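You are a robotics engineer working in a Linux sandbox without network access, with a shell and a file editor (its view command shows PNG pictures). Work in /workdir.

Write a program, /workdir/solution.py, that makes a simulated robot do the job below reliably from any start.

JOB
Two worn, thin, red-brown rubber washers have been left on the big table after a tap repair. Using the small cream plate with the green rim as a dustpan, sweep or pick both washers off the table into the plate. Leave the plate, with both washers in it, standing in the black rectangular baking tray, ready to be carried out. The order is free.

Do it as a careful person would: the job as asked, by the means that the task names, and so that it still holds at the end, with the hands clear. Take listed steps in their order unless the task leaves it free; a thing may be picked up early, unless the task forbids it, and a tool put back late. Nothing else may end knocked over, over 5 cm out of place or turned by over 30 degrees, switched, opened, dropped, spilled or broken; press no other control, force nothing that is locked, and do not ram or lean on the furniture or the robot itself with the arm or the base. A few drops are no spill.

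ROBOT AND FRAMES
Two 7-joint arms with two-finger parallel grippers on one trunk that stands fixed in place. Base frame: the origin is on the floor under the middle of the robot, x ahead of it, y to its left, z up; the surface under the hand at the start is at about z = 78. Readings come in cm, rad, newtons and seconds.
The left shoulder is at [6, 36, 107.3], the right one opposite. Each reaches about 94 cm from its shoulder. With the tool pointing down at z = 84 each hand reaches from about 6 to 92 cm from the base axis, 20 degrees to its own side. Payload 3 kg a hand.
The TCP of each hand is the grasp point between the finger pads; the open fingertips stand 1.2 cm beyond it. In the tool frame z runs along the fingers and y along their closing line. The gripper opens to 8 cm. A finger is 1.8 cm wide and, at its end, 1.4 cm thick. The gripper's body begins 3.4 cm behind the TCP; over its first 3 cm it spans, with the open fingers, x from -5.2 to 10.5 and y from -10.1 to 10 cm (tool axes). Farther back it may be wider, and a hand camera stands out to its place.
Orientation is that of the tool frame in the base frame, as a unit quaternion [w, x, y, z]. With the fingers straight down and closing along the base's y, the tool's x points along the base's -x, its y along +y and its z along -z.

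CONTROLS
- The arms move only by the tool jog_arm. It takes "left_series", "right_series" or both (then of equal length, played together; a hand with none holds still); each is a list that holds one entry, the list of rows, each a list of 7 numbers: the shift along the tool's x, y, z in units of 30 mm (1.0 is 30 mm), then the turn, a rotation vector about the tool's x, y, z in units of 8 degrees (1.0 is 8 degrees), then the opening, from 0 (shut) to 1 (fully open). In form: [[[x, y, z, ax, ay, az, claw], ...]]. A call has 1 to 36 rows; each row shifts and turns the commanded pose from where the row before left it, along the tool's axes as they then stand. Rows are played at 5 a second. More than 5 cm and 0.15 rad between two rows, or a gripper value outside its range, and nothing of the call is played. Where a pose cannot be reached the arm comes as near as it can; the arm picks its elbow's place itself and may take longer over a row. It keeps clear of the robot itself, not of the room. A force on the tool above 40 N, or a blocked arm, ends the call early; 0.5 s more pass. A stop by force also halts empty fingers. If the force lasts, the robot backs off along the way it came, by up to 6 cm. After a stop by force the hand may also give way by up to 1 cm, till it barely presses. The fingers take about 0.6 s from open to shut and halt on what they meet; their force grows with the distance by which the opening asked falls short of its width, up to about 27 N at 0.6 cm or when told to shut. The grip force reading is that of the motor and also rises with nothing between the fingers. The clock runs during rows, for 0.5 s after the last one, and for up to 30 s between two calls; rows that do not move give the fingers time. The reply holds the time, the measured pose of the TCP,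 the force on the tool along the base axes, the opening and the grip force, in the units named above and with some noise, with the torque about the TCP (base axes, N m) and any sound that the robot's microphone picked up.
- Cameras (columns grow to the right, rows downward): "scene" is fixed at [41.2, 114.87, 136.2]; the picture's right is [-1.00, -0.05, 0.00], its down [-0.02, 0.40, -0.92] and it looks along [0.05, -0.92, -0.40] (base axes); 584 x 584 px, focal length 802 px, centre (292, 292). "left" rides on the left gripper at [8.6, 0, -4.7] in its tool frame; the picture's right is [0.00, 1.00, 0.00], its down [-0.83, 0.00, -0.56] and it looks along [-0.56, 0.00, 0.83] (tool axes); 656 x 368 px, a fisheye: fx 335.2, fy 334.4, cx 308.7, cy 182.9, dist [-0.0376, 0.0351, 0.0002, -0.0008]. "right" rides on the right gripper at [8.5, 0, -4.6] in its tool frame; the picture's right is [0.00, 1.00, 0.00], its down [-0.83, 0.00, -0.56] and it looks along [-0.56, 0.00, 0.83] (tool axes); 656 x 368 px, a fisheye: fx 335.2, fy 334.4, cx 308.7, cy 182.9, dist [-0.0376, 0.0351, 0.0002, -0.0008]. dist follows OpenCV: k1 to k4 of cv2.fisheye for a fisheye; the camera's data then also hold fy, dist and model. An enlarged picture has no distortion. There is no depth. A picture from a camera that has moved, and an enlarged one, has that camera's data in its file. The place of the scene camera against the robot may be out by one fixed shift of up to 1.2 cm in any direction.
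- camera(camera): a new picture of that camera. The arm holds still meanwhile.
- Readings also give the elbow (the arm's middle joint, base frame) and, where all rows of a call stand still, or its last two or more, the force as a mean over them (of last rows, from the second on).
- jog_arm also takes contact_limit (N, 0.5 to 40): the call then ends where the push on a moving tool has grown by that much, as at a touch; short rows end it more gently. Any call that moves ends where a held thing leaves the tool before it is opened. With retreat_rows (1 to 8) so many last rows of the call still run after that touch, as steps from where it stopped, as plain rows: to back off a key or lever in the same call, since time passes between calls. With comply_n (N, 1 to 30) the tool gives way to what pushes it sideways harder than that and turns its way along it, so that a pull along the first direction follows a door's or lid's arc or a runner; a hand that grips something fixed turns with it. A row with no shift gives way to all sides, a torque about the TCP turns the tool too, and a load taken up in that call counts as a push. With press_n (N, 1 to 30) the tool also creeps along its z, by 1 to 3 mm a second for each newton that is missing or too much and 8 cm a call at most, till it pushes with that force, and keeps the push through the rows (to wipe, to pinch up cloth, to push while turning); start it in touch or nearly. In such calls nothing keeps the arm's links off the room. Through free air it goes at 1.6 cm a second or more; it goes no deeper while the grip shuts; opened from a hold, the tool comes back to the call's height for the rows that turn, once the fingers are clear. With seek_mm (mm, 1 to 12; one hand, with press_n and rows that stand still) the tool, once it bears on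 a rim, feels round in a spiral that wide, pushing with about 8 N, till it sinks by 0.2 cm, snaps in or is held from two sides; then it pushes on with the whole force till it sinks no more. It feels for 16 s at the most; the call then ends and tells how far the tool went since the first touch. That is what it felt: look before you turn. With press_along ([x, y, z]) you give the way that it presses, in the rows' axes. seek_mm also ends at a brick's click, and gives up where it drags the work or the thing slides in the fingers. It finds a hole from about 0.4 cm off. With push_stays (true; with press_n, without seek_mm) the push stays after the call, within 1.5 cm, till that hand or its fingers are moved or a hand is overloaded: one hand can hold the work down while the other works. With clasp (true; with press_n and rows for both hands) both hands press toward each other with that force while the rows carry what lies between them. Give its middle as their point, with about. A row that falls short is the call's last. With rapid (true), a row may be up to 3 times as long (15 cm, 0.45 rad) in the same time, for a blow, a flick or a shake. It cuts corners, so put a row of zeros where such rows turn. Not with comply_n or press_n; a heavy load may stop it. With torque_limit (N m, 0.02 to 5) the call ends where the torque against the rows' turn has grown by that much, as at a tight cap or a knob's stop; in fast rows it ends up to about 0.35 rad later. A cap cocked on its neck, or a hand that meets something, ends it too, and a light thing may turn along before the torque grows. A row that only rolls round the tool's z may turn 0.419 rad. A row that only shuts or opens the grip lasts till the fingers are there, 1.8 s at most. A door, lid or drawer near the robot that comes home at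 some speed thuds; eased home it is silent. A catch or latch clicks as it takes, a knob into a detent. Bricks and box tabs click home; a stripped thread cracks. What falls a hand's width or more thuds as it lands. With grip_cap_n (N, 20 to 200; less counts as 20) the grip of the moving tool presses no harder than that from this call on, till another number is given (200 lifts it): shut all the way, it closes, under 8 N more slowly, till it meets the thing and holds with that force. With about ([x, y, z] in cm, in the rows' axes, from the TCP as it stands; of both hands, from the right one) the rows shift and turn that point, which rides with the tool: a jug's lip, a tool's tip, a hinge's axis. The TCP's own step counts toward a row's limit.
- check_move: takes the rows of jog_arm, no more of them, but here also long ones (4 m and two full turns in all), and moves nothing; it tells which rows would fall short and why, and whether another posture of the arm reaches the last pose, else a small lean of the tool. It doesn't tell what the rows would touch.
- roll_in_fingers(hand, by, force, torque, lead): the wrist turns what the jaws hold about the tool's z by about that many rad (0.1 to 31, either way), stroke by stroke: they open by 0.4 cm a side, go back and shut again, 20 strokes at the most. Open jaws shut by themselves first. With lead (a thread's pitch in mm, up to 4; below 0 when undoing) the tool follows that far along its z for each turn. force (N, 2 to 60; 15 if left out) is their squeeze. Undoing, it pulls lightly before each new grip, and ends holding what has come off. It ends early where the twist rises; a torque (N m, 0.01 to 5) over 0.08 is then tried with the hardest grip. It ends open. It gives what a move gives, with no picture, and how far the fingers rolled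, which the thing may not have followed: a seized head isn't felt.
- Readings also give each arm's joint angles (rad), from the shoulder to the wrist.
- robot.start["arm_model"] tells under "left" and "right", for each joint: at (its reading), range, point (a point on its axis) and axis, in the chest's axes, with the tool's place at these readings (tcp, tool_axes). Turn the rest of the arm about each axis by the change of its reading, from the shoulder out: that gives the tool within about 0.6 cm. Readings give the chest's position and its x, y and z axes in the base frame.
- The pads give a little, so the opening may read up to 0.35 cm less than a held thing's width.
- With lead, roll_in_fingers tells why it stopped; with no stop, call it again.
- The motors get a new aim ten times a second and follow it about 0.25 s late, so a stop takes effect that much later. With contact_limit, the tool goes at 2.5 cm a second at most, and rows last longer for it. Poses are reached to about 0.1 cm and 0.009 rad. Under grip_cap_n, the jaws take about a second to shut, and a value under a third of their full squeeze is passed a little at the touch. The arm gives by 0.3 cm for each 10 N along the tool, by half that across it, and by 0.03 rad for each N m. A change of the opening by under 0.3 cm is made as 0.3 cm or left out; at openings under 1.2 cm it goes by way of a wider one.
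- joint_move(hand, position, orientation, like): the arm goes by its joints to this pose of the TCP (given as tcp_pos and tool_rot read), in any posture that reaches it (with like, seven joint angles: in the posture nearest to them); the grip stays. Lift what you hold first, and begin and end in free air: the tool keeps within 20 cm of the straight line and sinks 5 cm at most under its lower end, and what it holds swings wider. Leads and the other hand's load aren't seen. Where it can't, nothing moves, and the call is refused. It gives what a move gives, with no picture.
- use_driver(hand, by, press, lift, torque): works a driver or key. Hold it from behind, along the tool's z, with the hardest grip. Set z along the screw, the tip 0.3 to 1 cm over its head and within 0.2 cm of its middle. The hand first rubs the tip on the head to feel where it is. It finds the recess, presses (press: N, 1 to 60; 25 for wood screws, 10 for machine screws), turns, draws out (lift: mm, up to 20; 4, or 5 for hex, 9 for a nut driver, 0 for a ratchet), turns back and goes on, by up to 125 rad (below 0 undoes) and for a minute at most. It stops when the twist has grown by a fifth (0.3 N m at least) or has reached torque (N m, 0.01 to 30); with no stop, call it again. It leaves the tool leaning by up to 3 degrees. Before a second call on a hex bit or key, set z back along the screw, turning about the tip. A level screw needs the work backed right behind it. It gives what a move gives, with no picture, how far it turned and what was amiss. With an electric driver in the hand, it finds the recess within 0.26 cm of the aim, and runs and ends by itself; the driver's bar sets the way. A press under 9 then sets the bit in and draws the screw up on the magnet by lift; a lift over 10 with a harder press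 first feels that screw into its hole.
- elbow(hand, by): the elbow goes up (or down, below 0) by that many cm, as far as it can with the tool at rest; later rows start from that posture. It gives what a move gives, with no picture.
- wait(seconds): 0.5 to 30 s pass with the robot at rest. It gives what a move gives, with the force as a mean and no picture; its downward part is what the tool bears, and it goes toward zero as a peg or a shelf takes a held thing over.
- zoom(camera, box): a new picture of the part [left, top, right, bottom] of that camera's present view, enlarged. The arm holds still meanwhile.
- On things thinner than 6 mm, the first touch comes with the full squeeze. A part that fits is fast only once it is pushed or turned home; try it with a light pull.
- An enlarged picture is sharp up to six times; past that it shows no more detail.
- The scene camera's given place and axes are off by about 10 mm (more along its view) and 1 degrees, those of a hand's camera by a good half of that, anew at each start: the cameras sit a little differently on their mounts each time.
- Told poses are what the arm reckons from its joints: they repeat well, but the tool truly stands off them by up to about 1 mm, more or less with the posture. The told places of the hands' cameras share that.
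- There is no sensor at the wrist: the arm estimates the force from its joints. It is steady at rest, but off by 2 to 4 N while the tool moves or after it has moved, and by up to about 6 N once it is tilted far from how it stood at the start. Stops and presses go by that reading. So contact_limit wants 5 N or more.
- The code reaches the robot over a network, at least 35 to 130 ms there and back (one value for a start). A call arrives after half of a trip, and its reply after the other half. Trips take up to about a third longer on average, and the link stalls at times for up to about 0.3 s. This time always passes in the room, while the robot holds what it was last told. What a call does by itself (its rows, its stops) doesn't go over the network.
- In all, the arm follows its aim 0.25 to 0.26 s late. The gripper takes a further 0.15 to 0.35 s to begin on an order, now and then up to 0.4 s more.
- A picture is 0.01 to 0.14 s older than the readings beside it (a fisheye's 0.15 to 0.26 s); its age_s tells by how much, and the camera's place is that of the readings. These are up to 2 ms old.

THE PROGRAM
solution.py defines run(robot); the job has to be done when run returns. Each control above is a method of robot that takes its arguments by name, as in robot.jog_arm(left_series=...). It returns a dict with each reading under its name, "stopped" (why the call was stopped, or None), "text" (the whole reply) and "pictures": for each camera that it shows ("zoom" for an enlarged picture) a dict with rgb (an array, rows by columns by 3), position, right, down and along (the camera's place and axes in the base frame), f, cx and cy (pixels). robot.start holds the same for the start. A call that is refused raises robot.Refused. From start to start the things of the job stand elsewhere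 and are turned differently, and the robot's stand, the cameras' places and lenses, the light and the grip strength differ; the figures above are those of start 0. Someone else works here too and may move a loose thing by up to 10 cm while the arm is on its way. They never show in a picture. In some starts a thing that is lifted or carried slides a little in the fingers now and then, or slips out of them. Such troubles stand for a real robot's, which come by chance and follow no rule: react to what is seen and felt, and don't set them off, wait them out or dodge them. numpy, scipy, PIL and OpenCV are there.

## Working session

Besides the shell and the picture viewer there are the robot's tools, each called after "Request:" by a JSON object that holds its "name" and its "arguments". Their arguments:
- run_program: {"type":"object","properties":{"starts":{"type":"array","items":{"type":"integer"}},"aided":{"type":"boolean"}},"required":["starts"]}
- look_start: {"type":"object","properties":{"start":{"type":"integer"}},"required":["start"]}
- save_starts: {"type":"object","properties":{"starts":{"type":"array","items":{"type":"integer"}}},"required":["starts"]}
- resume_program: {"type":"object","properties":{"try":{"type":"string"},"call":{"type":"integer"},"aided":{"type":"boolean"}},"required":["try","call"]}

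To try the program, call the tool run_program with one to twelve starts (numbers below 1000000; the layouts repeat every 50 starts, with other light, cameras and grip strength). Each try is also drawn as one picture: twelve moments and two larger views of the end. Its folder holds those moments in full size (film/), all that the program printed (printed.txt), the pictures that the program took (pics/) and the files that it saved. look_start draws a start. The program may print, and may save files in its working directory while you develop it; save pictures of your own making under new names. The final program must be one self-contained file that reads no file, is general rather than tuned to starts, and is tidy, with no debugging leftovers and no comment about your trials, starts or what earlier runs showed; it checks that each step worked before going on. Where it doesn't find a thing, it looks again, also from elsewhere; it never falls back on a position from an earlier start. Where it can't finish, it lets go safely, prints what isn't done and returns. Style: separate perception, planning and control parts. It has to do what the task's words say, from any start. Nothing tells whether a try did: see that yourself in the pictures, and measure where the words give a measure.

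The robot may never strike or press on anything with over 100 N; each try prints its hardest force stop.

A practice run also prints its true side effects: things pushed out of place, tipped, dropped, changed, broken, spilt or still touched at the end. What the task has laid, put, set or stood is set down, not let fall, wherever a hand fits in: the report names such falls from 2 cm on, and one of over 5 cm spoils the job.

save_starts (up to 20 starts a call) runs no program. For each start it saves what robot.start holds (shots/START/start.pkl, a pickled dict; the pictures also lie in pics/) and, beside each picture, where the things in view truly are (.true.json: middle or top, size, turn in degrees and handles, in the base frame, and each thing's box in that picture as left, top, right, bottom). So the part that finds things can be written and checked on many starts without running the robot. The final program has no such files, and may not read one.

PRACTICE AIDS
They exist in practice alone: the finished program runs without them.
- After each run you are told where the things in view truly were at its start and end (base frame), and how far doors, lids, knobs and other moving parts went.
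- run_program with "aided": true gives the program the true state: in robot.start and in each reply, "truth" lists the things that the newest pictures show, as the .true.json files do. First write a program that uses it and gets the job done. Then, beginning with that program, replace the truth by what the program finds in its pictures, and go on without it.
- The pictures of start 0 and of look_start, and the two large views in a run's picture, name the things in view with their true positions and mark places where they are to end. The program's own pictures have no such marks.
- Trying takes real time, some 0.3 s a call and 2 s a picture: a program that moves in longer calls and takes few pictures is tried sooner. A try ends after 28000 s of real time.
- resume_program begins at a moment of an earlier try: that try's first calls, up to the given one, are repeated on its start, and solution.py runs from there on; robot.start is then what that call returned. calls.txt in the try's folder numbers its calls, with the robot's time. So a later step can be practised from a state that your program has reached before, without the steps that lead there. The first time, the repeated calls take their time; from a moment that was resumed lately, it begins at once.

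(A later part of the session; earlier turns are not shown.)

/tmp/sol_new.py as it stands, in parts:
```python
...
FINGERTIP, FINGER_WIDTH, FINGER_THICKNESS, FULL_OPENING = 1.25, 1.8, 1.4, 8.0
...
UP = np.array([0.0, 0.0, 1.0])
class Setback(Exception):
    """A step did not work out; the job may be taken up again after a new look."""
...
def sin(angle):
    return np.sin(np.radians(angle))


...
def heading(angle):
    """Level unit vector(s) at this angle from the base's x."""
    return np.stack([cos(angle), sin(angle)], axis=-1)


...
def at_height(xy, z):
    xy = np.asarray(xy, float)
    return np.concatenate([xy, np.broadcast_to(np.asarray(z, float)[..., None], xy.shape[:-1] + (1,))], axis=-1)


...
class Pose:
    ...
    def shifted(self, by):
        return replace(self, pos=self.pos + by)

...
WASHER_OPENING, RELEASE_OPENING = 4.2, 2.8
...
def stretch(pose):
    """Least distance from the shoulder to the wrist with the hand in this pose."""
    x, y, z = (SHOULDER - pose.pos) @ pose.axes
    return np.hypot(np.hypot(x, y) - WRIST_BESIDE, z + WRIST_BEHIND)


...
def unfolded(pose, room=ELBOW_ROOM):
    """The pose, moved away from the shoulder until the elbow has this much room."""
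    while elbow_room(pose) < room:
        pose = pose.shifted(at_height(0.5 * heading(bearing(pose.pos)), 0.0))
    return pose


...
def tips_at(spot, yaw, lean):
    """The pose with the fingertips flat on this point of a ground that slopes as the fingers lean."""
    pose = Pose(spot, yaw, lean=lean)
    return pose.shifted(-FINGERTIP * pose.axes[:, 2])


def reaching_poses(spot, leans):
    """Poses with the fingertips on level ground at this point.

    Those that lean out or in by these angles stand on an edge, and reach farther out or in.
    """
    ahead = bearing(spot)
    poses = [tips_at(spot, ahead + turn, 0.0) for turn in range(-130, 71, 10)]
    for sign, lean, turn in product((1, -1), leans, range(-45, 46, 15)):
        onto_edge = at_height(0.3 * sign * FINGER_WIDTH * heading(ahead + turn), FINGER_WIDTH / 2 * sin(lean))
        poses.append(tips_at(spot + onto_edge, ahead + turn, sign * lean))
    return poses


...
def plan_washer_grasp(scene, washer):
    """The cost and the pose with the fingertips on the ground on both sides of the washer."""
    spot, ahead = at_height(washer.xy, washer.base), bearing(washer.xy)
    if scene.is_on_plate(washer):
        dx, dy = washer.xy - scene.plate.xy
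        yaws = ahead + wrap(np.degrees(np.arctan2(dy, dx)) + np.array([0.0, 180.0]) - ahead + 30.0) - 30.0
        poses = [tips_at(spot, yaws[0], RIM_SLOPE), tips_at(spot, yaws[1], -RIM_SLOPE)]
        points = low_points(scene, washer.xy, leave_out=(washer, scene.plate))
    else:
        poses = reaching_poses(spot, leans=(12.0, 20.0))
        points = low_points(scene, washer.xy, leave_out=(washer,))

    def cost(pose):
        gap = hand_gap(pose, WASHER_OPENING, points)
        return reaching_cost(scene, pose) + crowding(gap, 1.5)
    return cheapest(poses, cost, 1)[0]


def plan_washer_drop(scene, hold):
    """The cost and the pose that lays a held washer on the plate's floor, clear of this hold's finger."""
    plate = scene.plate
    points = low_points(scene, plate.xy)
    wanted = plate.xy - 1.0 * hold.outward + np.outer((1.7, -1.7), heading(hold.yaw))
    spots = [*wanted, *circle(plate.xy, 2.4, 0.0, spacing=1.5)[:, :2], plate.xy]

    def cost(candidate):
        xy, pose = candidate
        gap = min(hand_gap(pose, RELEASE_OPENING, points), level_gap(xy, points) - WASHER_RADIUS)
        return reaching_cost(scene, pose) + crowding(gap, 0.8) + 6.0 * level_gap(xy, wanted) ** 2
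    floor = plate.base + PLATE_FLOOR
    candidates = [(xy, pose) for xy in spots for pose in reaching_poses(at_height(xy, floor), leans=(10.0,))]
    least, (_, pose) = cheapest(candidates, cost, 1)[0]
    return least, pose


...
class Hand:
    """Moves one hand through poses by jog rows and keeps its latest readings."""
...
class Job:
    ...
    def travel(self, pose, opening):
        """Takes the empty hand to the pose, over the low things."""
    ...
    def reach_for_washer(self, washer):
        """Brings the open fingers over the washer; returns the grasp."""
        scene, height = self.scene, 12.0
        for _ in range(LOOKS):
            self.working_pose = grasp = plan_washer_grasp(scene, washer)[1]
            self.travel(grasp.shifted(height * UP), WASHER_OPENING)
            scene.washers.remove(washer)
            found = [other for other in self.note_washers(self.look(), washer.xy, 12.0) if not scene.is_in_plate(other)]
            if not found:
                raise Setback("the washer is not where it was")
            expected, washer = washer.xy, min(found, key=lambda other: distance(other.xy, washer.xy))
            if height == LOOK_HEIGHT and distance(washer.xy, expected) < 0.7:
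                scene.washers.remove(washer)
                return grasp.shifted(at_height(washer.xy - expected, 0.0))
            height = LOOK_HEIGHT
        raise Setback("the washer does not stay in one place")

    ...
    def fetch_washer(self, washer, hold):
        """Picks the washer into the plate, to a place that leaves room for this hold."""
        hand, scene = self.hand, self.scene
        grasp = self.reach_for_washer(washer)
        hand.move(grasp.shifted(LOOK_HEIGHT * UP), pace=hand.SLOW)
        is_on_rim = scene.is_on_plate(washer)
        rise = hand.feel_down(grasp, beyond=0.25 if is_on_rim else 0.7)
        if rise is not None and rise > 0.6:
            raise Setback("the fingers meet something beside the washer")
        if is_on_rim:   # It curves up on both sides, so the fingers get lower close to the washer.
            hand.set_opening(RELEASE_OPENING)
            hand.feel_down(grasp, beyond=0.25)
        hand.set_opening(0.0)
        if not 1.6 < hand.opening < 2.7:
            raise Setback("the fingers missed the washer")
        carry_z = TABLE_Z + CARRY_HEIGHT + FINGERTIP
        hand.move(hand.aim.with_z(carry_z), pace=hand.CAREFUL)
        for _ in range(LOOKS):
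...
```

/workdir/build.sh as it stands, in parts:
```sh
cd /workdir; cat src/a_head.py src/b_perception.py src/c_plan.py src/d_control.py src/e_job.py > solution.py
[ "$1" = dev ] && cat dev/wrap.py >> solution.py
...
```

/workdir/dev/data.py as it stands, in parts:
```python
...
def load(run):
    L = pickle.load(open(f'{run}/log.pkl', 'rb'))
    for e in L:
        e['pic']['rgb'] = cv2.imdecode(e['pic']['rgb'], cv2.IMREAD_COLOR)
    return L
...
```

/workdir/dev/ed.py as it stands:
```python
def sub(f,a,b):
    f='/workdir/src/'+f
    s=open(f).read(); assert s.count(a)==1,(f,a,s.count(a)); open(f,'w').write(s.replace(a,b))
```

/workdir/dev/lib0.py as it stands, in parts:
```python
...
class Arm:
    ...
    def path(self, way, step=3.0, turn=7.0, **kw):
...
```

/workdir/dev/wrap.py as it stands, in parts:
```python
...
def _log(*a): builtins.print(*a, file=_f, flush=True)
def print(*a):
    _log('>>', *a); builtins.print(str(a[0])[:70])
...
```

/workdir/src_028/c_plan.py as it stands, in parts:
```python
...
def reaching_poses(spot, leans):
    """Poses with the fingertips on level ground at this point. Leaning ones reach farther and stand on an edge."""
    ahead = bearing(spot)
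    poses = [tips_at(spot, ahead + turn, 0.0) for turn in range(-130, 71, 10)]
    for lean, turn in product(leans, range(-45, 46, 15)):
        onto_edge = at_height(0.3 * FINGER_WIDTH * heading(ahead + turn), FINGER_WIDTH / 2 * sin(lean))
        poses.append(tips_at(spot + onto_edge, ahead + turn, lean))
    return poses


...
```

```bash
cd /workdir && grep -E "!!|>>" runs/029_start47/log.txt | cut -c1-260 | head -12; grep -n -B3 -m1 "out of reach" runs/029_start47/log.txt | cut -c1-200; python - <<'E'
import pickle,re
out=pickle.load(open('/workdir/runs/030_start47/map.pkl','rb'))
print(out[3][5][:600])
import collections
tab=collections.defaultdict(list)
for b,z,a,turn,st,t in out:
    if a: continue
    rows=[int(x) for x in re.findall(r'rows? (\d+)',t)]
    first=min(rows) if rows and 'short' in t else None
    tab[(b,z)].append((turn, None if first is None else 40-(first-10)+1))
for k,v in tab.items(): print(k,v)
E
```

```text
42 do_next_part/fetch_washer/feel_down t71 p[43.6, 38.5, 79.3] w4.22 F[2, 1, 0] q[2.7, -1.3, 0.6, -0.5]  !! stopped in row 11 (left hand): the force on the tool changed by as much as was asked; the 
66 reach_for_washer/travel/move t113 p[30.6, 32.5, 96.1] w4.14 F[0, 2, 3] q[3.0, -1.0, 1.4, 0.5]  !!  | left hand out of reach, approached as far as the arm can: row 8 (row 8: the arm would meet the robot's body; s
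>> Setback: a pose is out of the arm's reach.
78 reach_for_washer/travel/move t131 p[30.4, 32.5, 96.3] w4.14 F[1, 1, 0] q[3.0, -1.0, 1.4, 0.5]  !!  | left hand out of reach, approached as far as the arm can: row 8 (row 8: the arm would meet the robot's body; s
>> Setback: a pose is out of the arm's reach.
90 reach_for_washer/travel/move t148 p[30.5, 32.6, 96.1] w4.14 F[0, 1, 3] q[3.0, -1.0, 1.4, 0.5]  !!  | left hand out of reach, approached as far as the arm can: row 8 (row 8: the arm would meet the robot's body; s
>> Setback: a pose is out of the arm's reach.
102 reach_for_washer/travel/move t166 p[30.5, 32.4, 96.2] w4.14 F[1, 2, 0] q[3.0, -1.0, 1.4, 0.5]  !!  | left hand out of reach, approached as far as the arm can: row 8 (row 8: the arm would meet the robot's body; s
>> Setback: a pose is out of the arm's reach.
114 reach_for_washer/travel/move t184 p[30.5, 32.5, 96.2] w4.14 F[1, 0, 1] q[3.0, -1.0, 1.4, 0.5]  !!  | left hand out of reach, approached as far as the arm can: row 8 (row 8: the arm would meet the robot's body; s
>> Setback: a pose is out of the arm's reach.
126 reach_for_washer/travel/move t201 p[30.6, 32.4, 96.2] w4.14 F[1, 1, 1] q[3.0, -1.0, 1.4, 0.5]  !!  | left hand out of reach, approached as far as the arm can: row 8 (row 8: the arm would meet the robot's body; s
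40-61 look_from/travel/move t107 p[28.1, 16.9, 101.9] w7.96 F[3, 0, 2] q[2.9, -0.6, 1.2, 0.5]  
41-63 look/keep/picture t108 p[28.1, 16.9, 101.9] w7.96 F[2, 0, 2] q[2.9, -0.6, 1.2, 0.5]  
42-64 reach_for_washer/travel/set_opening t110 p[28.1, 16.9, 101.9] w4.14 F[3, 0, 2] q[2.9, -0.6, 1.2, 0.5]  
43:66 reach_for_washer/travel/move t113 p[30.6, 32.5, 96.1] w4.14 F[0, 2, 3] q[3.0, -1.0, 1.4, 0.5]  !!  | left hand out of reach, approached as far as the arm can: row 8 (row 8: the arm would meet th
left hand would fall short: row 27, 28, 29, 30, 31, 32, 33, 34, 35 (row 27: joint 4 at its end (1 is at the shoulder); short by 0.4 cm and 0.0 rad; no clear posture reaches the last pose from here; it does with the tool turned by [-0.14, 0.506, 0.0] rad about the base axes)
(0.0, 79.4) [(-120, 24), (-90, 24), (-60, 24), (-30, 24), (0, 23), (30, 23), (60, 23)]
(0.0, 91.0) [(-120, 26), (-90, 25), (-60, 26), (-30, 26), (0, 25), (30, 26), (60, 26)]
(0.0, 102.0) [(-120, 20), (-90, 20), (-60, 21), (-30, 20), (0, 20), (30, 21), (60, 20)]
(-35.0, 79.4) [(-120, 24), (-90, 24), (-60, 24), (-30, 24), (0, 23), (30, 24), (60, 24)]
(-35.0, 91.0) [(-120, 26), (-90, 26), (-60, 26), (-30, 26), (0, 25), (30, 26), (60, 26)]
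(-35.0, 102.0) [(-120, 20), (-90, 20), (-60, 21), (-30, 20), (0, 20), (30, 21), (60, 20)]
```

```bash
cd /workdir && python - <<'E'
import sys; sys.path.insert(0,'dev')
from ed import sub
C,E_='c_plan.py','e_job.py'
sub(C,'''    Those that lean out or in by these angles stand on an edge, and reach farther out or in.
''','''    Those that lean by these angles stand on an edge, and reach farther out or, below zero, farther in.
''')
sub(C,'''    for sign, lean, turn in product((1, -1), leans, range(-45, 46, 15)):
        onto_edge = at_height(0.3 * sign * FINGER_WIDTH * heading(ahead + turn), FINGER_WIDTH / 2 * sin(lean))
        poses.append(tips_at(spot + onto_edge, ahead + turn, sign * lean))
''','''    for lean, turn in product(leans, range(-45, 46, 15)):
        onto_edge = FINGER_WIDTH * at_height(0.3 * np.sign(lean) * heading(ahead + turn), sin(abs(lean)) / 2)
        poses.append(tips_at(spot + onto_edge, ahead + turn, lean))
''')
sub(C,'''    """The cost and the pose with the fingertips on the ground on both sides of the washer."""
''','''    """The cost and the pose with the fingertips on the ground on both sides of the washer.

    On level ground the fingers never lean in: with the wrist right over them, a folded arm touches down too hard.
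    """
''')
sub(C,"leans=(10.0,))]","leans=(-10.0, 10.0))]")
sub(E_,'''            self.travel(grasp.shifted(height * UP), WASHER_OPENING)
''','''            self.travel(unfolded(grasp.shifted(height * UP), room=2.0), WASHER_OPENING)
''')
sub(E_,'''        if rise is not None and rise > 0.6:
            raise Setback("the fingers meet something beside the washer")
''','''        if rise is not None and rise > (0.6 if is_on_rim else 0.15):    # Shut there, they would wedge on its top.
            raise Setback("the fingers do not get down beside the washer")
''')
E
sh build.sh; awk 'length>120' solution.py; cp solution.py /tmp/sol_new.py; python dev/mc.py 1 40 2>&1 | tail -8; sh build.sh dev
cat >> solution.py <<'E'

_feel = Hand.feel_down
def _feel2(hand, g, beyond=0.7):
    r = _feel(hand, g, beyond)
    _log(f"RISE {r if r is None else round(r, 2)} beyond {beyond} lean {g.lean} tilt {g.tilt} s{stretch(g):.0f}")
    return r
Hand.feel_down = _feel2
E
tail -8 solution.py > dev/hack_rise.py
```

```text
plate d49 tray d55 w d30 c15 l0 w d21 c908 l0! drop c1 l0 | room 4.4 16.3 bow 12 side -1 t0.5
plate d46 tray d54 w d42 c0 l0 w d36 c2 l0 drop c0 l0 | room 9.7 14.9 bow 8 side -1 t0.5
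plate d52 tray d54 w d40 c3 l0 w d23 c512 l0! drop c0 l0 | room 14.0 14.3 bow 12 side -1 t0.5
plate d44 tray d40 w d35 c3 l0 w d37 c2 l0 drop c0 l0 | room 8.0 15.2 bow 2 side -1 t0.5
plate d49 tray d53 w d29 c38 l0 w d36 c2 l0 drop c0 l0 | room 3.5 14.2 bow 6 side -1 t0.5
plate d34 tray d46 w d25 c301 l0! w d40 c8 l0 drop c3 l0 | room 5.5 6.8 bow 0 side -1 t0.5
plate d46 tray d50 w d26 c250 l0 w d37 c2 l0 drop c0 l0 | room 0.3 14.8 bow 8 side -1 t0.4
plate d49 tray d51 w d40 c2 l0 w d38 c3 l0 drop c0 l0 | room 12.6 11.9 bow 12 side -1 t0.5
```

Request:
{"name": "run_program", "arguments": {"starts": [47,97,121,71,123,124,8,10], "aided": true}}

```text
start 47: the program ran to its end; ended at 476 s after 296 calls; force stops 0; side effects: none; picture: runs/036_start47/film.png
truly, at the start (base frame, cm): tap washer middle [32.0, 41.0, 78.1], turned 90.0 degrees; small plate middle [33.6, 12.3, 79.2], turned -62.0 degrees; tap washer middle [43.5, 38.7, 78.1], turned -28.0 degrees; baking tray middle [49.3, 59.5, 79.2], turned -91.0 degrees; disc player plug middle [30.5, 85.0, 81.2], turned 90.0 degrees; cork middle [52.9, 35.0, 79.2], turned 90.0 degrees; empty carboy middle [79.5, 18.0, 103.0], turned 148.0 degrees; disc player cord middle [30.4, 97.4, 89.5]
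truly, at the end (base frame, cm): tap washer middle [32.0, 41.0, 78.1], turned 90.0 degrees; small plate middle [33.6, 12.3, 79.2], turned -62.0 degrees; tap washer middle [33.8, 10.6, 78.6], turned -24.0 degrees; baking tray middle [49.3, 59.5, 79.2], turned -91.0 degrees; cork middle [52.9, 35.0, 79.2], turned 90.0 degrees
Setback: a pose is out of the arm's reach.
Setback: a pose is out of the arm's reach.
Setback: a pose is out of the arm's reach.
Setback: a pose is out of the arm's reach.
Setback: a pose is out of the arm's reach.
Setback: a pose is out of the arm's reach.
Setback: a pose is out of the arm's reach.
Setback: a pose is out of the arm's reach.
Setback: a pose is out of the arm's reach.
Setback: a pose is out of the arm's reach.
Setback: a pose is out of the arm's reach.
Setback: a pose is out of the arm's reach.
Setback: a pose is out of the arm's reach.
Setback: a pose is out of the arm's reach.
Setback: a pose is out of the arm's reach.
Not done: 1 of the 2 washers not in the plate; the plate does not stan

start 97: the program ran to its end; ended at 356 s after 208 calls; force stops 0; side effects: none; picture: runs/036_start97/film.png
truly, at the start (base frame, cm): tap washer middle [32.0, 41.0, 78.1], turned 90.0 degrees; small plate middle [33.6, 12.3, 79.2], turned -62.0 degrees; tap washer middle [43.5, 38.7, 78.1], turned -28.0 degrees; baking tray middle [49.3, 59.5, 79.2], turned -91.0 degrees; cork middle [52.9, 35.0, 79.2], turned 90.0 degrees; disc player plug middle [30.5, 85.0, 81.2], turned 90.0 degrees; empty carboy middle [79.5, 18.0, 103.0], turned 148.0 degrees; wrapped sweet middle [75.6, 64.0, 80.8], turned -52.0 degrees; wrapped sweet middle [74.3, 67.7, 79.2], turned -77.0 degrees; wrapped sweet middle [73.9, 71.5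, 80.8], turned -102.0 degrees
truly, at the end (base frame, cm): tap washer middle [44.5, 61.3, 79.0], turned 77.0 degrees; small plate middle [48.9, 59.8, 79.6], turned -75.0 degrees; tap washer middle [46.0, 56.5, 79.0], turned -19.0 degrees; baking tray middle [49.3, 59.5, 79.2], turned -91.0 degrees; cork middle [52.9, 35.0, 79.2], turned 90.0 degrees; disc player plug middle [30.5, 85.0, 81.2], turned 90.0 degrees; wrapped sweet middle [75.6, 64.0, 80.8], turned -52.0 degrees; wrapped sweet middle [74.3, 67.7, 79.2], turned -77.0 degrees; wrapped sweet middle [73.9, 71.5, 80.8], turned -102.0 degrees; wrapped sweet middle [77.4, 68.1, 82.4], turned -98.0 degrees; wrapped sweet middle [77.5, 68.8, 80.8], turned -80.0 degrees; wrapped sweet middle [78.8, 62.0, 79.2], turned -28.0 degrees; wrapped sweet middle [77.4, 69.5, 79.2], turned -89.0 degrees; wrapped sweet middle [75.9, 74.8, 79.2], turned -127.0 degrees; disc player cord middle [30.4, 97.4, 89.5]
Setback: the plate has slid in the fingers.
Done: the plate stands in the tray with both washers in it.

start 121: the program ran to its end; ended at 282 s after 174 calls; force stops 0; side effects: none; picture: runs/036_start121/film.png
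truly, at the start (base frame, cm): tap washer middle [34.5, 39.5, 78.1], turned -87.0 degrees; small plate middle [49.5, 5.9, 79.2], turned -94.0 degrees; tap washer middle [31.3, 23.9, 78.1], turned -66.0 degrees; baking tray middle [43.5, 58.5, 79.2], turned 10.0 degrees; cork middle [52.9, 35.0, 79.2], turned 90.0 degrees; empty carboy middle [79.5, 18.0, 103.0], turned 148.0 degrees; disc player plug middle [30.5, 85.0, 81.2], turned 90.0 degrees; wrapped sweet middle [75.6, 64.0, 80.8], turned -52.0 degrees; wrapped sweet middle [74.3, 67.6, 79.2], turned -77.0 degrees; wrapped sweet middle [73.9, 71.4, 80.8], turned -102.0 degrees; wrapped sweet middle [77.4, 68.0, 82.4], turned -98.0 degrees; wrapped sweet middle [78.9, 61.9, 79.2], turned -28.0 degrees; wrapped sweet middle [77.5, 68.8, 80.8], turned -80.0 degrees; wrapped sweet middle [77.4, 69.5, 79.2], turned -89.0 degrees
truly, at the end (base frame, cm): tap washer middle [42.3, 61.6, 79.0], turned 43.0 degrees; small plate middle [43.5, 58.9, 79.6], turned 39.0 degrees; tap washer middle [40.0, 59.0, 79.0], turned 21.0 degrees; baking tray middle [43.5, 58.5, 79.2], turned 10.0 degrees; cork middle [52.9, 35.0, 79.2], turned 90.0 degrees; disc player plug middle [30.5, 85.0, 81.2], turned 90.0 degrees; wrapped sweet middle [75.6, 64.0, 80.8], turned -52.0 degrees; disc player cord middle [30.5, 97.4, 89.5]
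Done: the plate stands in the tray with both washers in it.

start 71: the program ran to its end; ended at 775 s after 469 calls; force stops 0; side effects: none; picture: runs/036_start71/film.png
truly, at the start (base frame, cm): tap washer middle [34.5, 39.5, 78.1], turned -87.0 degrees; small plate middle [49.5, 5.9, 79.2], turned -94.0 degrees; tap washer middle [31.3, 23.9, 78.1], turned -66.0 degrees; baking tray middle [43.5, 58.5, 79.2], turned 10.0 degrees; cork middle [52.9, 35.0, 79.2], turned 90.0 degrees; empty carboy middle [79.5, 18.0, 103.0], turned 148.0 degrees; wrapped sweet middle [75.6, 64.0, 80.8], turned -52.0 degrees; wrapped sweet middle [74.3, 67.6, 79.2], turned -77.0 degrees; wrapped sweet middle [73.9, 71.4, 80.8], turned -102.0 degrees; disc player plug middle [30.5, 85.0, 81.2], turned 90.0 degrees; wrapped sweet middle [77.4, 68.0, 82.4], turned -98.0 degrees; wrapped sweet middle [78.9, 61.9, 79.2], turned -28.0 degrees; wrapped sweet middle [77.5, 68.8, 80.8], turned -80.0 degrees; wrapped sweet middle [82.5, 60.7, 80.8], turned 2.0 degrees; wrapped sweet middle [75.9, 74.7, 79.2], turned -127.0 degrees
truly, at the end (base frame, cm): tap washer middle [41.0, 57.9, 79.0], turned -132.0 degrees; small plate middle [43.3, 58.5, 79.6], turned 39.0 degrees; tap washer middle [42.9, 60.3, 79.0], turned 130.0 degrees; baking tray middle [43.5, 58.5, 79.2], turned 10.0 degrees; cork middle [52.9, 35.0, 79.2], turned 90.0 degrees; disc player plug middle [30.5, 85.0, 81.2], turned 90.0 degrees; wrapped sweet middle [75.6, 64.0, 80.8], turned -52.0 degrees
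Setback: the fingers do not get down beside the washer.
Setback: the fingers do not get down beside the washer.
Setback: the fingers do not get down beside the washer.
Setback: the fingers do not get down beside the washer.
Setback: the fingers do not get down beside the washer.
Setback: the fingers do not get down beside the washer.
Setback: the fingers do not get down beside the washer.
Setback: the fingers do not get down beside the washer.
Setback: a pose is out of the arm's reach.
Setback: the fingers do not get down beside the washer.
Setback: a pose is out of the arm's reach.
Setback: a pose is out of the arm's reach.
Setback: the fingers do not get down beside the washer.
Done: the plate stands in the tray with both washers in it.

start 123: the program ran to its end; ended at 284 s after 176 calls; force stops 0; side effects: none; picture: runs/036_start123/film.png
truly, at the start (base frame, cm): tap washer middle [37.6, 39.6, 78.1], turned 90.0 degrees; small plate middle [45.0, 5.4, 79.2], turned -61.0 degrees; tap washer middle [37.0, 31.8, 78.1], turned 176.0 degrees; baking tray middle [38.2, 59.8, 79.2], turned -17.0 degrees; cork middle [52.9, 35.0, 79.2], turned 90.0 degrees; empty carboy middle [79.5, 18.0, 103.0], turned 148.0 degrees; disc player plug middle [30.5, 85.0, 81.2], turned 90.0 degrees; wrapped sweet middle [75.6, 64.0, 80.8], turned -52.0 degrees; wrapped sweet middle [74.3, 67.7, 79.2], turned -77.0 degrees; wrapped sweet middle [73.9, 71.5, 80.8], turned -102.0 degrees; wrapped sweet middle [77.4, 68.1, 82.4], turned -98.0 degrees; wrapped sweet middle [78.8, 62.0, 79.2], turned -28.0 degrees; wrapped sweet middle [77.5, 68.8, 80.8], turned -80.0 degrees
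truly, at the end (base frame, cm): tap washer middle [39.2, 58.5, 79.0], turned 55.0 degrees; small plate middle [37.7, 59.7, 79.6], turned -50.0 degrees; tap washer middle [35.6, 58.6, 79.0], turned -154.0 degrees; baking tray middle [38.2, 59.8, 79.2], turned -17.0 degrees; disc player plug middle [30.5, 85.0, 81.2], turned 90.0 degrees; cork middle [52.9, 35.0, 79.2], turned 90.0 degrees; disc player cord middle [30.4, 97.4, 89.5]
Done: the plate stands in the tray with both washers in it.

start 124: the program ran to its end; ended at 259 s after 167 calls; force stops 0; side effects: none; picture: runs/036_start124/film.png
truly, at the start (base frame, cm): tap washer middle [36.9, 42.4, 78.1], turned 2.0 degrees; small plate middle [32.8, 20.9, 79.2], turned 112.0 degrees; tap washer middle [47.0, 33.5, 78.1], turned -175.0 degrees; baking tray middle [53.5, 62.1, 79.2], turned -92.0 degrees; cork middle [52.9, 35.0, 79.2], turned 90.0 degrees; empty carboy middle [79.5, 18.0, 103.0], turned 148.0 degrees; disc player plug middle [30.5, 85.0, 81.2], turned 90.0 degrees
truly, at the end (base frame, cm): tap washer middle [49.5, 59.4, 79.0], turned -7.0 degrees; small plate middle [53.4, 61.8, 79.6], turned 125.0 degrees; tap washer middle [53.0, 57.7, 79.0], turned 152.0 degrees; baking tray middle [53.5, 62.1, 79.2], turned -91.0 degrees; cork middle [52.9, 35.0, 79.2], turned 90.0 degrees; wrapped sweet middle [75.6, 64.0, 80.8], turned -52.0 degrees; wrapped sweet middle [73.9, 71.4, 80.8], turned -102.0 degrees; wrapped sweet middle [74.3, 67.6, 79.2], turned -77.0 degrees; disc player plug middle [30.5, 85.0, 81.2], turned 90.0 degrees; wrapped sweet middle [77.4, 68.0, 82.4], turned -98.0 degrees; wrapped sweet middle [77.5, 68.8, 80.8], turned -80.0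 degrees; wrapped sweet middle [78.9, 61.9, 79.2], turned -28.0 degrees; wrapped sweet middle [77.4, 69.5, 79.2], turned -89.0 degrees; wrapped sweet middle [75.9, 74.7, 79.2], turned -127.0 degrees; wrapped sweet middle [82.5, 60.7, 80.8], turned 2.0 degrees; wrapped sweet middle [82.5, 69.5, 82.4], turned -84.0 degrees
Done: the plate stands in the tray with both washers in it.

start 8: the program ran to its end; ended at 735 s after 454 calls; force stops 0; side effects: none; picture: runs/036_start8/film.png
truly, at the start (base frame, cm): tap washer middle [61.7, -1.2, 78.1], turned 116.0 degrees; small plate middle [45.2, -30.9, 79.2], turned -139.0 degrees; tap washer middle [53.0, -20.2, 78.1], turned -37.0 degrees; baking tray middle [78.7, 9.4, 79.2], turned 121.0 degrees; cork middle [65.7, -16.2, 79.2], turned 45.0 degrees; empty carboy middle [72.4, -47.0, 103.0], turned 103.0 degrees
truly, at the end (base frame, cm): tap washer middle [77.3, 15.4, 79.0], turned 136.0 degrees; small plate middle [77.6, 11.6, 79.6], turned -85.0 degrees; tap washer middle [57.1, -10.9, 79.2], turned -123.0 degrees; baking tray middle [78.7, 9.4, 79.2], turned 121.0 degrees; disc player plug middle [85.2, 35.0, 81.2], turned 45.0 degrees; cork middle [65.7, -16.2, 79.2], turned 45.0 degrees; disc player cord middle [94.0, 43.8, 89.5]
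Setback: stopped in row 10 (left hand): the held thing left the tool; 
Setback: the washer is not where it was.
Setback: the washer is not where it was.
Setback: the washer is not where it was.
Setback: the washer is not where it was.
Setback: the washer is not where it was.
Setback: the washer is not where it was.
Setback: the washer is not where it was.
Setback: the washer is not where it was.
Setback: the washer is not where it was.
Setback: no washer is within the fingers' grasp.
Setback: the washer is not where it was.
Setback: the washer is not where it was.
Setback: the washer is not where it was.
Not done: 1 of the 2 washers not in the plate.

start 10: the program ran to its end; ended at 269 s after 170 calls; force stops 0; side effects: none; picture: runs/036_start10/film.png
truly, at the start (base frame, cm): tap washer middle [56.0, 12.2, 78.1], turned -90.0 degrees; small plate middle [57.1, -25.8, 79.2], turned 163.0 degrees; tap washer middle [45.0, -1.1, 78.1], turned -54.0 degrees; baking tray middle [63.5, 28.3, 79.2], turned 0.0 degrees; cork middle [67.9, 5.0, 79.2], turned 90.0 degrees; empty carboy middle [94.5, -12.0, 103.0], turned 148.0 degrees; wrapped sweet middle [90.6, 34.0, 80.8], turned -52.0 degrees; disc player plug middle [45.5, 55.0, 81.2], turned 90.0 degrees; wrapped sweet middle [89.3, 37.7, 79.2], turned -77.0 degrees; wrapped sweet middle [88.9, 41.5, 80.8], turned -102.0 degrees; wrapped sweet middle [92.4, 38.1, 82.4], turned -98.0 degrees; wrapped sweet middle [93.8, 32.0, 79.2], turned -28.0 degrees; wrapped sweet middle [92.5, 38.8, 80.8], turned -80.0 degrees; wrapped sweet middle [92.4, 39.5, 79.2], turned -89.0 degrees
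truly, at the end (base frame, cm): tap washer middle [60.7, 29.5, 79.0], turned 5.0 degrees; small plate middle [63.2, 28.9, 79.6], turned -161.0 degrees; tap washer middle [63.6, 30.8, 79.0], turned -8.0 degrees; baking tray middle [63.5, 28.3, 79.2], turned 0.0 degrees; disc player plug middle [45.5, 55.0, 81.2], turned 90.0 degrees; cork middle [67.9, 5.0, 79.2], turned 90.0 degrees; wrapped sweet middle [90.6, 34.0, 80.8], turned -52.0 degrees; wrapped sweet middle [88.9, 41.5, 80.8], turned -102.0 degrees; wrapped sweet middle [89.3, 37.7, 79.2], turned -77.0 degrees; disc player cord middle [45.5, 67.5, 89.5]; wrapped sweet middle [92.4, 38.1, 82.4], turned -98.0 degrees; wrapped sweet middle [92.5, 38.8, 80.8], turned -80.0 degrees; wrapped sweet middle [92.4, 39.5, 79.2], turned -89.0 degrees; wrapped sweet middle [93.8, 32.0, 79.2], turned -28.0 degrees; wrapped sweet middle [90.9, 44.8, 79.2], turned -127.0 degrees
Done: the plate stands in the tray with both washers in it.
```

```bash
cd /workdir && grep -E "RISE .* beyond 0.7|>> S|passed its|out of reach" runs/036_*/log.txt | cut -c10-200
```

```text
start10/log.txt:RISE -0.01 beyond 0.7 lean 0.0 tilt 0.0 s46
start10/log.txt:RISE -0.03 beyond 0.7 lean 0.0 tilt 0.0 s47
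start10/log.txt:RISE -0.01 beyond 0.7 lean 0.0 tilt 4.5 s69
start121/log.txt:RISE 0.04 beyond 0.7 lean 0.0 tilt 0.0 s21
start121/log.txt:RISE 0.02 beyond 0.7 lean 0.0 tilt 0.0 s21
start121/log.txt:RISE -0.01 beyond 0.7 lean 0.0 tilt 4.5 s39
start123/log.txt:RISE -0.03 beyond 0.7 lean 0.0 tilt 0.0 s24
start123/log.txt:RISE -0.01 beyond 0.7 lean 0.0 tilt 0.0 s24
start123/log.txt:RISE -0.02 beyond 0.7 lean 0.0 tilt -4.5 s38
start124/log.txt:RISE -0.01 beyond 0.7 lean 0.0 tilt 0.0 s33
start124/log.txt:45 do_next_part/fetch_washer/bend_wrist t77 p[32.9, 19.0, 82.8] w2.21 F[0, 0, 1] q[2.9, -0.8, 0.3, 0.0]  !!  | left hand out of reach, approached as far as the arm can: row 1
start124/log.txt:70 reach_for_washer/travel/bend_wrist t114 p[37.0, 42.5, 82.4] w4.19 F[1, 1, 1] q[2.9, -0.8, 0.3, 0.4]  !!  | left hand out of reach, approached as far as the arm can: row 1
start124/log.txt:RISE -0.02 beyond 0.7 lean 0.0 tilt 0.0 s24
start124/log.txt:RISE -0.0 beyond 0.7 lean 0.0 tilt -4.5 s24
start47/log.txt:RISE 0.06 beyond 0.7 lean 0.0 tilt 0.0 s30
start47/log.txt:70 travel/go_to/move t118 p[33.4, 41.2, 89.0] w4.14 F[1, 0, 2] q[3.0, -1.0, 0.8, 0.3]  !!  | left hand out of reach, approached as far as the arm can: row 4 (row 4: the arm wo
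start47/log.txt:>> Setback: a pose is out of the arm's reach.
start47/log.txt:86 travel/go_to/move t141 p[32.9, 41.2, 90.8] w4.14 F[1, 1, 2] q[3.0, -1.0, 0.9, 0.8]  !!  | left hand out of reach, approached as far as the arm can: row 2 (row 2: the arm wo
start47/log.txt:>> Setback: a pose is out of the arm's reach.
start47/log.txt:102 travel/go_to/move t165 p[33.1, 41.2, 90.1] w4.14 F[0, 2, 1] q[3.0, -1.0, 0.9, 1.3]  !!  | left hand out of reach, approached as far as the arm can: row 3 (row 3: the arm w
start47/log.txt:>> Setback: a pose is out of the arm's reach.
start47/log.txt:114 travel/go_to/move t184 p[33.1, 37.9, 94.4] w4.14 F[0, 0, 0] q[3.0, -1.0, 1.2, -1.1]  !!  | left hand out of reach, approached as far as the arm can: row 12 (row 12: the ar
start47/log.txt:>> Setback: a pose is out of the arm's reach.
start47/log.txt:130 travel/go_to/move t211 p[32.8, 41.2, 90.7] w4.14 F[1, 1, 1] q[3.0, -1.0, 0.9, 1.7]  !!  | left hand out of reach, approached as far as the arm can: row 2 (row 2: the arm w
start47/log.txt:>> Setback: a pose is out of the arm's reach.
start47/log.txt:142 travel/go_to/move t231 p[33.2, 38.0, 94.3] w4.14 F[0, 1, 3] q[3.0, -1.0, 1.2, -1.2]  !!  | left hand out of reach, approached as far as the arm can: row 14 (row 14: the ar
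start47/log.txt:>> Setback: a pose is out of the arm's reach.
start47/log.txt:158 travel/go_to/move t257 p[33.3, 41.3, 88.0] w4.14 F[1, -1, 1] q[3.0, -0.9, 0.7, 0.3]  !!  | left hand out of reach, approached as far as the arm can: row 4 (row 4: the arm 
start47/log.txt:>> Setback: a pose is out of the arm's reach.
start47/log.txt:174 travel/go_to/move t280 p[33.0, 41.3, 90.2] w4.14 F[1, 0, 1] q[3.0, -1.0, 0.9, 0.8]  !!  | left hand out of reach, approached as far as the arm can: row 3 (row 3: the arm w
start47/log.txt:>> Setback: a pose is out of the arm's reach.
start47/log.txt:190 travel/go_to/move t303 p[33.0, 41.2, 91.0] w4.14 F[0, 0, 3] q[3.0, -1.0, 0.9, 1.2]  !!  | left hand out of reach, approached as far as the arm can: row 2 (row 2: the arm w
start47/log.txt:>> Setback: a pose is out of the arm's reach.
start47/log.txt:206 travel/go_to/move t328 p[33.1, 41.3, 90.0] w4.14 F[1, 0, 2] q[3.0, -1.0, 0.8, 1.7]  !!  | left hand out of reach, approached as far as the arm can: row 3 (row 3: the arm w
start47/log.txt:>> Setback: a pose is out of the arm's reach.
start47/log.txt:218 travel/go_to/move t347 p[33.1, 38.1, 94.2] w4.14 F[1, 1, 1] q[3.0, -1.0, 1.2, -0.9]  !!  | left hand out of reach, approached as far as the arm can: row 11 (row 11: the ar
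start47/log.txt:>> Setback: a pose is out of the arm's reach.
start47/log.txt:234 travel/go_to/move t372 p[33.0, 41.3, 90.1] w4.14 F[0, 0, 0] q[3.0, -1.0, 0.9, 0.3]  !!  | left hand out of reach, approached as far as the arm can: row 3 (row 3: the arm w
start47/log.txt:>> Setback: a pose is out of the arm's reach.
start47/log.txt:250 travel/go_to/move t394 p[32.8, 41.3, 91.3] w4.14 F[-1, 1, 2] q[3.0, -1.0, 0.9, 0.6]  !!  | left hand out of reach, approached as far as the arm can: row 2 (row 2: the arm 
start47/log.txt:>> Setback: a pose is out of the arm's reach.
start47/log.txt:269 travel/go_to/move t431 p[33.6, 41.2, 87.6] w4.14 F[1, 1, 1] q[3.0, -0.9, 0.7, -1.7]  !!  | left hand out of reach, approached as far as the arm can: row 6 (row 6: the arm 
start47/log.txt:>> Setback: a pose is out of the arm's reach.
start47/log.txt:287 travel/go_to/move t463 p[33.3, 41.3, 89.2] w4.14 F[0, 1, 1] q[3.0, -1.0, 0.8, 1.8]  !!  | left hand out of reach, approached as far as the arm can: row 5 (row 5: the arm w
start47/log.txt:>> Setback: a pose is out of the arm's reach.
start71/log.txt:35 reach_for_washer/travel/bend_wrist t61 p[34.4, 39.4, 82.4] w4.2 F[0, 1, 4] q[3.0, -0.6, 0.2, -0.8]  !!  | left hand out of reach, approached as far as the arm can: row 1
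start71/log.txt:40 do_next_part/fetch_washer/feel_down t65 p[34.4, 39.3, 81.2] w4.2 F[-1, 2, 3] q[3.0, -0.5, 0.1, -0.9]  !!  | left hand out of reach, approached as far as the arm can: row 5 
start71/log.txt:RISE 1.95 beyond 0.7 lean 0.0 tilt 0.0 s21
start71/log.txt:>> Setback: the fingers do not get down beside the washer.
start71/log.txt:57 reach_for_washer/travel/bend_wrist t94 p[31.2, 23.8, 82.5] w4.2 F[2, -1, 3] q[3.0, -0.8, 0.3, 0.0]  !!  | left hand out of reach, approached as far as the arm can: row 1
start71/log.txt:62 do_next_part/fetch_washer/feel_down t98 p[31.3, 23.7, 81.8] w4.2 F[0, 0, 2] q[3.0, -0.7, 0.2, -0.1]  !!  | left hand out of reach, approached as far as the arm can: row 3 (
start71/log.txt:RISE 2.52 beyond 0.7 lean 0.0 tilt 0.0 s21
start71/log.txt:>> Setback: the fingers do not get down beside the washer.
start71/log.txt:82 reach_for_washer/travel/bend_wrist t132 p[34.4, 39.3, 82.4] w4.2 F[1, 0, 2] q[3.0, -0.8, 0.2, -1.2]  !!  | left hand out of reach, approached as far as the arm can: row 1
start71/log.txt:87 do_next_part/fetch_washer/feel_down t136 p[34.4, 39.2, 81.4] w4.2 F[0, 2, 2] q[3.0, -0.6, 0.2, -1.3]  !!  | left hand out of reach, approached as far as the arm can: row 4 
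start71/log.txt:RISE 2.11 beyond 0.7 lean 0.0 tilt 0.0 s21
start71/log.txt:>> Setback: the fingers do not get down beside the washer.
start71/log.txt:104 reach_for_washer/travel/bend_wrist t166 p[31.2, 23.8, 82.5] w4.2 F[1, 2, 4] q[3.0, -0.8, 0.3, 0.5]  !!  | left hand out of reach, approached as far as the arm can: row 1
start71/log.txt:109 do_next_part/fetch_washer/feel_down t170 p[31.3, 23.7, 81.9] w4.2 F[0, 0, 2] q[3.0, -0.7, 0.2, 0.5]  !!  | left hand out of reach, approached as far as the arm can: row 3 
start71/log.txt:RISE 2.67 beyond 0.7 lean 0.0 tilt 0.0 s21
start71/log.txt:>> Setback: the fingers do not get down beside the washer.
start71/log.txt:131 reach_for_washer/travel/bend_wrist t210 p[34.5, 39.3, 82.5] w4.2 F[1, 0, 1] q[3.0, -0.6, 0.2, 1.7]  !!  | left hand out of reach, approached as far as the arm can: row 1
start71/log.txt:136 do_next_part/fetch_washer/feel_down t215 p[34.5, 39.4, 81.2] w4.2 F[0, 1, 5] q[3.0, -0.5, 0.1, 1.6]  !!  | left hand out of reach, approached as far as the arm can: row 5 
start71/log.txt:RISE 1.91 beyond 0.7 lean 0.0 tilt 0.0 s21
start71/log.txt:>> Setback: the fingers do not get down beside the washer.
start71/log.txt:153 reach_for_washer/travel/bend_wrist t241 p[31.2, 23.8, 82.6] w4.2 F[2, 0, 3] q[3.0, -0.8, 0.3, -0.5]  !!  | left hand out of reach, approached as far as the arm can: row 1
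start71/log.txt:158 do_next_part/fetch_washer/feel_down t245 p[31.2, 23.8, 82.6] w4.2 F[2, 0, 3] q[3.0, -0.8, 0.3, -0.5]  !!  | left hand out of reach, approached as far as the arm can: row 1
start71/log.txt:RISE 3.39 beyond 0.7 lean 0.0 tilt 0.0 s21
start71/log.txt:>> Setback: the fingers do not get down beside the washer.
start71/log.txt:178 reach_for_washer/travel/bend_wrist t280 p[34.4, 39.3, 82.4] w4.2 F[0, 0, 4] q[3.0, -0.8, 0.3, -0.7]  !!  | left hand out of reach, approached as far as the arm can: row 1
start71/log.txt:183 do_next_part/fetch_washer/feel_down t284 p[34.4, 39.4, 81.2] w4.2 F[0, 2, 2] q[3.0, -0.6, 0.1, -0.8]  !!  | left hand out of reach, approached as far as the arm can: row 5
start71/log.txt:RISE 1.93 beyond 0.7 lean 0.0 tilt 0.0 s21
start71/log.txt:>> Setback: the fingers do not get down beside the washer.
start71/log.txt:200 reach_for_washer/travel/bend_wrist t312 p[31.3, 23.8, 82.5] w4.2 F[0, 0, 3] q[3.0, -0.8, 0.3, 1.1]  !!  | left hand out of reach, approached as far as the arm can: row 1
start71/log.txt:205 do_next_part/fetch_washer/feel_down t316 p[31.4, 23.8, 82.2] w4.2 F[0, 1, 5] q[3.0, -0.8, 0.2, 1.0]  !!  | left hand out of reach, approached as far as the arm can: row 2 
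start71/log.txt:RISE 2.91 beyond 0.7 lean 0.0 tilt 0.0 s21
start71/log.txt:>> Setback: the fingers do not get down beside the washer.
start71/log.txt:224 travel/go_to/move t349 p[31.4, 23.7, 83.5] w4.2 F[1, 0, 5] q[3.0, -0.9, 0.3, -1.0]  !!  | left hand out of reach, approached as far as the arm can: row 8 (row 8: the arm w
start71/log.txt:>> Setback: a pose is out of the arm's reach.
start71/log.txt:241 reach_for_washer/travel/bend_wrist t380 p[34.3, 39.3, 82.4] w4.2 F[1, 1, 4] q[3.0, -0.7, 0.2, -1.3]  !!  | left hand out of reach, approached as far as the arm can: row 1
start71/log.txt:246 do_next_part/fetch_washer/feel_down t384 p[34.4, 39.3, 81.3] w4.2 F[-2, 3, 2] q[3.0, -0.6, 0.2, -1.3]  !!  | left hand out of reach, approached as far as the arm can: row 
start71/log.txt:RISE 2.07 beyond 0.7 lean 0.0 tilt 0.0 s21
start71/log.txt:>> Setback: the fingers do not get down beside the washer.
start71/log.txt:265 travel/go_to/move t425 p[31.3, 23.8, 83.2] w4.2 F[0, 1, 2] q[3.0, -0.9, 0.3, 1.6]  !!  | left hand out of reach, approached as far as the arm can: row 9 (row 9: the arm wo
start71/log.txt:>> Setback: a pose is out of the arm's reach.
start71/log.txt:281 travel/go_to/move t454 p[31.3, 23.8, 83.2] w4.2 F[1, -1, 4] q[3.0, -0.9, 0.3, -1.5]  !!  | left hand out of reach, approached as far as the arm can: row 8 (row 8: the arm 
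start71/log.txt:>> Setback: a pose is out of the arm's reach.
start71/log.txt:302 reach_for_washer/travel/bend_wrist t500 p[31.2, 23.8, 82.9] w4.2 F[1, 2, 3] q[3.0, -0.8, 0.3, 1.8]  !!  | left hand out of reach, approached as far as the arm can: row 1
start71/log.txt:307 do_next_part/fetch_washer/feel_down t504 p[31.3, 23.8, 82.0] w4.2 F[-2, 0, 2] q[3.0, -0.8, 0.2, 1.7]  !!  | left hand out of reach, approached as far as the arm can: row 2
start71/log.txt:RISE 2.77 beyond 0.7 lean 0.0 tilt 0.0 s21
start71/log.txt:>> Setback: the fingers do not get down beside the washer.
start71/log.txt:RISE -0.02 beyond 0.7 lean 0.0 tilt 0.0 s20
start71/log.txt:RISE -0.02 beyond 0.7 lean 0.0 tilt 0.0 s21
start71/log.txt:RISE -0.02 beyond 0.7 lean 0.0 tilt 4.5 s39
start8/log.txt:RISE 0.03 beyond 0.7 lean 0.0 tilt 0.0 s59
start8/log.txt:RISE 0.04 beyond 0.7 lean 0.0 tilt 0.0 s65
start8/log.txt:>> Setback: stopped in row 10 (left hand): the held thing left the tool; the commanded pose is now the measured one.
start8/log.txt:>> Setback: the washer is not where it was.
start8/log.txt:>> Setback: the washer is not where it was.
start8/log.txt:>> Setback: the washer is not where it was.
start8/log.txt:>> Setback: the washer is not where it was.
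start8/log.txt:>> Setback: the washer is not where it was.
start8/log.txt:RISE 0.03 beyond 0.7 lean 0.0 tilt 4.5 s67
start8/log.txt:>> Setback: the washer is not where it was.
start8/log.txt:>> Setback: the washer is not where it was.
start8/log.txt:>> Setback: the washer is not where it was.
start8/log.txt:>> Setback: the washer is not where it was.
start8/log.txt:>> Setback: no washer is within the fingers' grasp.
start8/log.txt:>> Setback: the washer is not where it was.
start8/log.txt:>> Setback: the washer is not where it was.
start8/log.txt:>> Setback: the washer is not where it was.
start97/log.txt:RISE 0.0 beyond 0.7 lean 0.0 tilt 0.0 s30
start97/log.txt:RISE 0.0 beyond 0.7 lean 0.0 tilt 0.0 s19
start97/log.txt:RISE -0.05 beyond 0.7 lean 0.0 tilt -4.5 s29
start97/log.txt:>> Setback: the plate has slid in the fingers.
start97/log.txt:RISE -0.05 beyond 0.7 lean 0.0 tilt 4.5 s30
```

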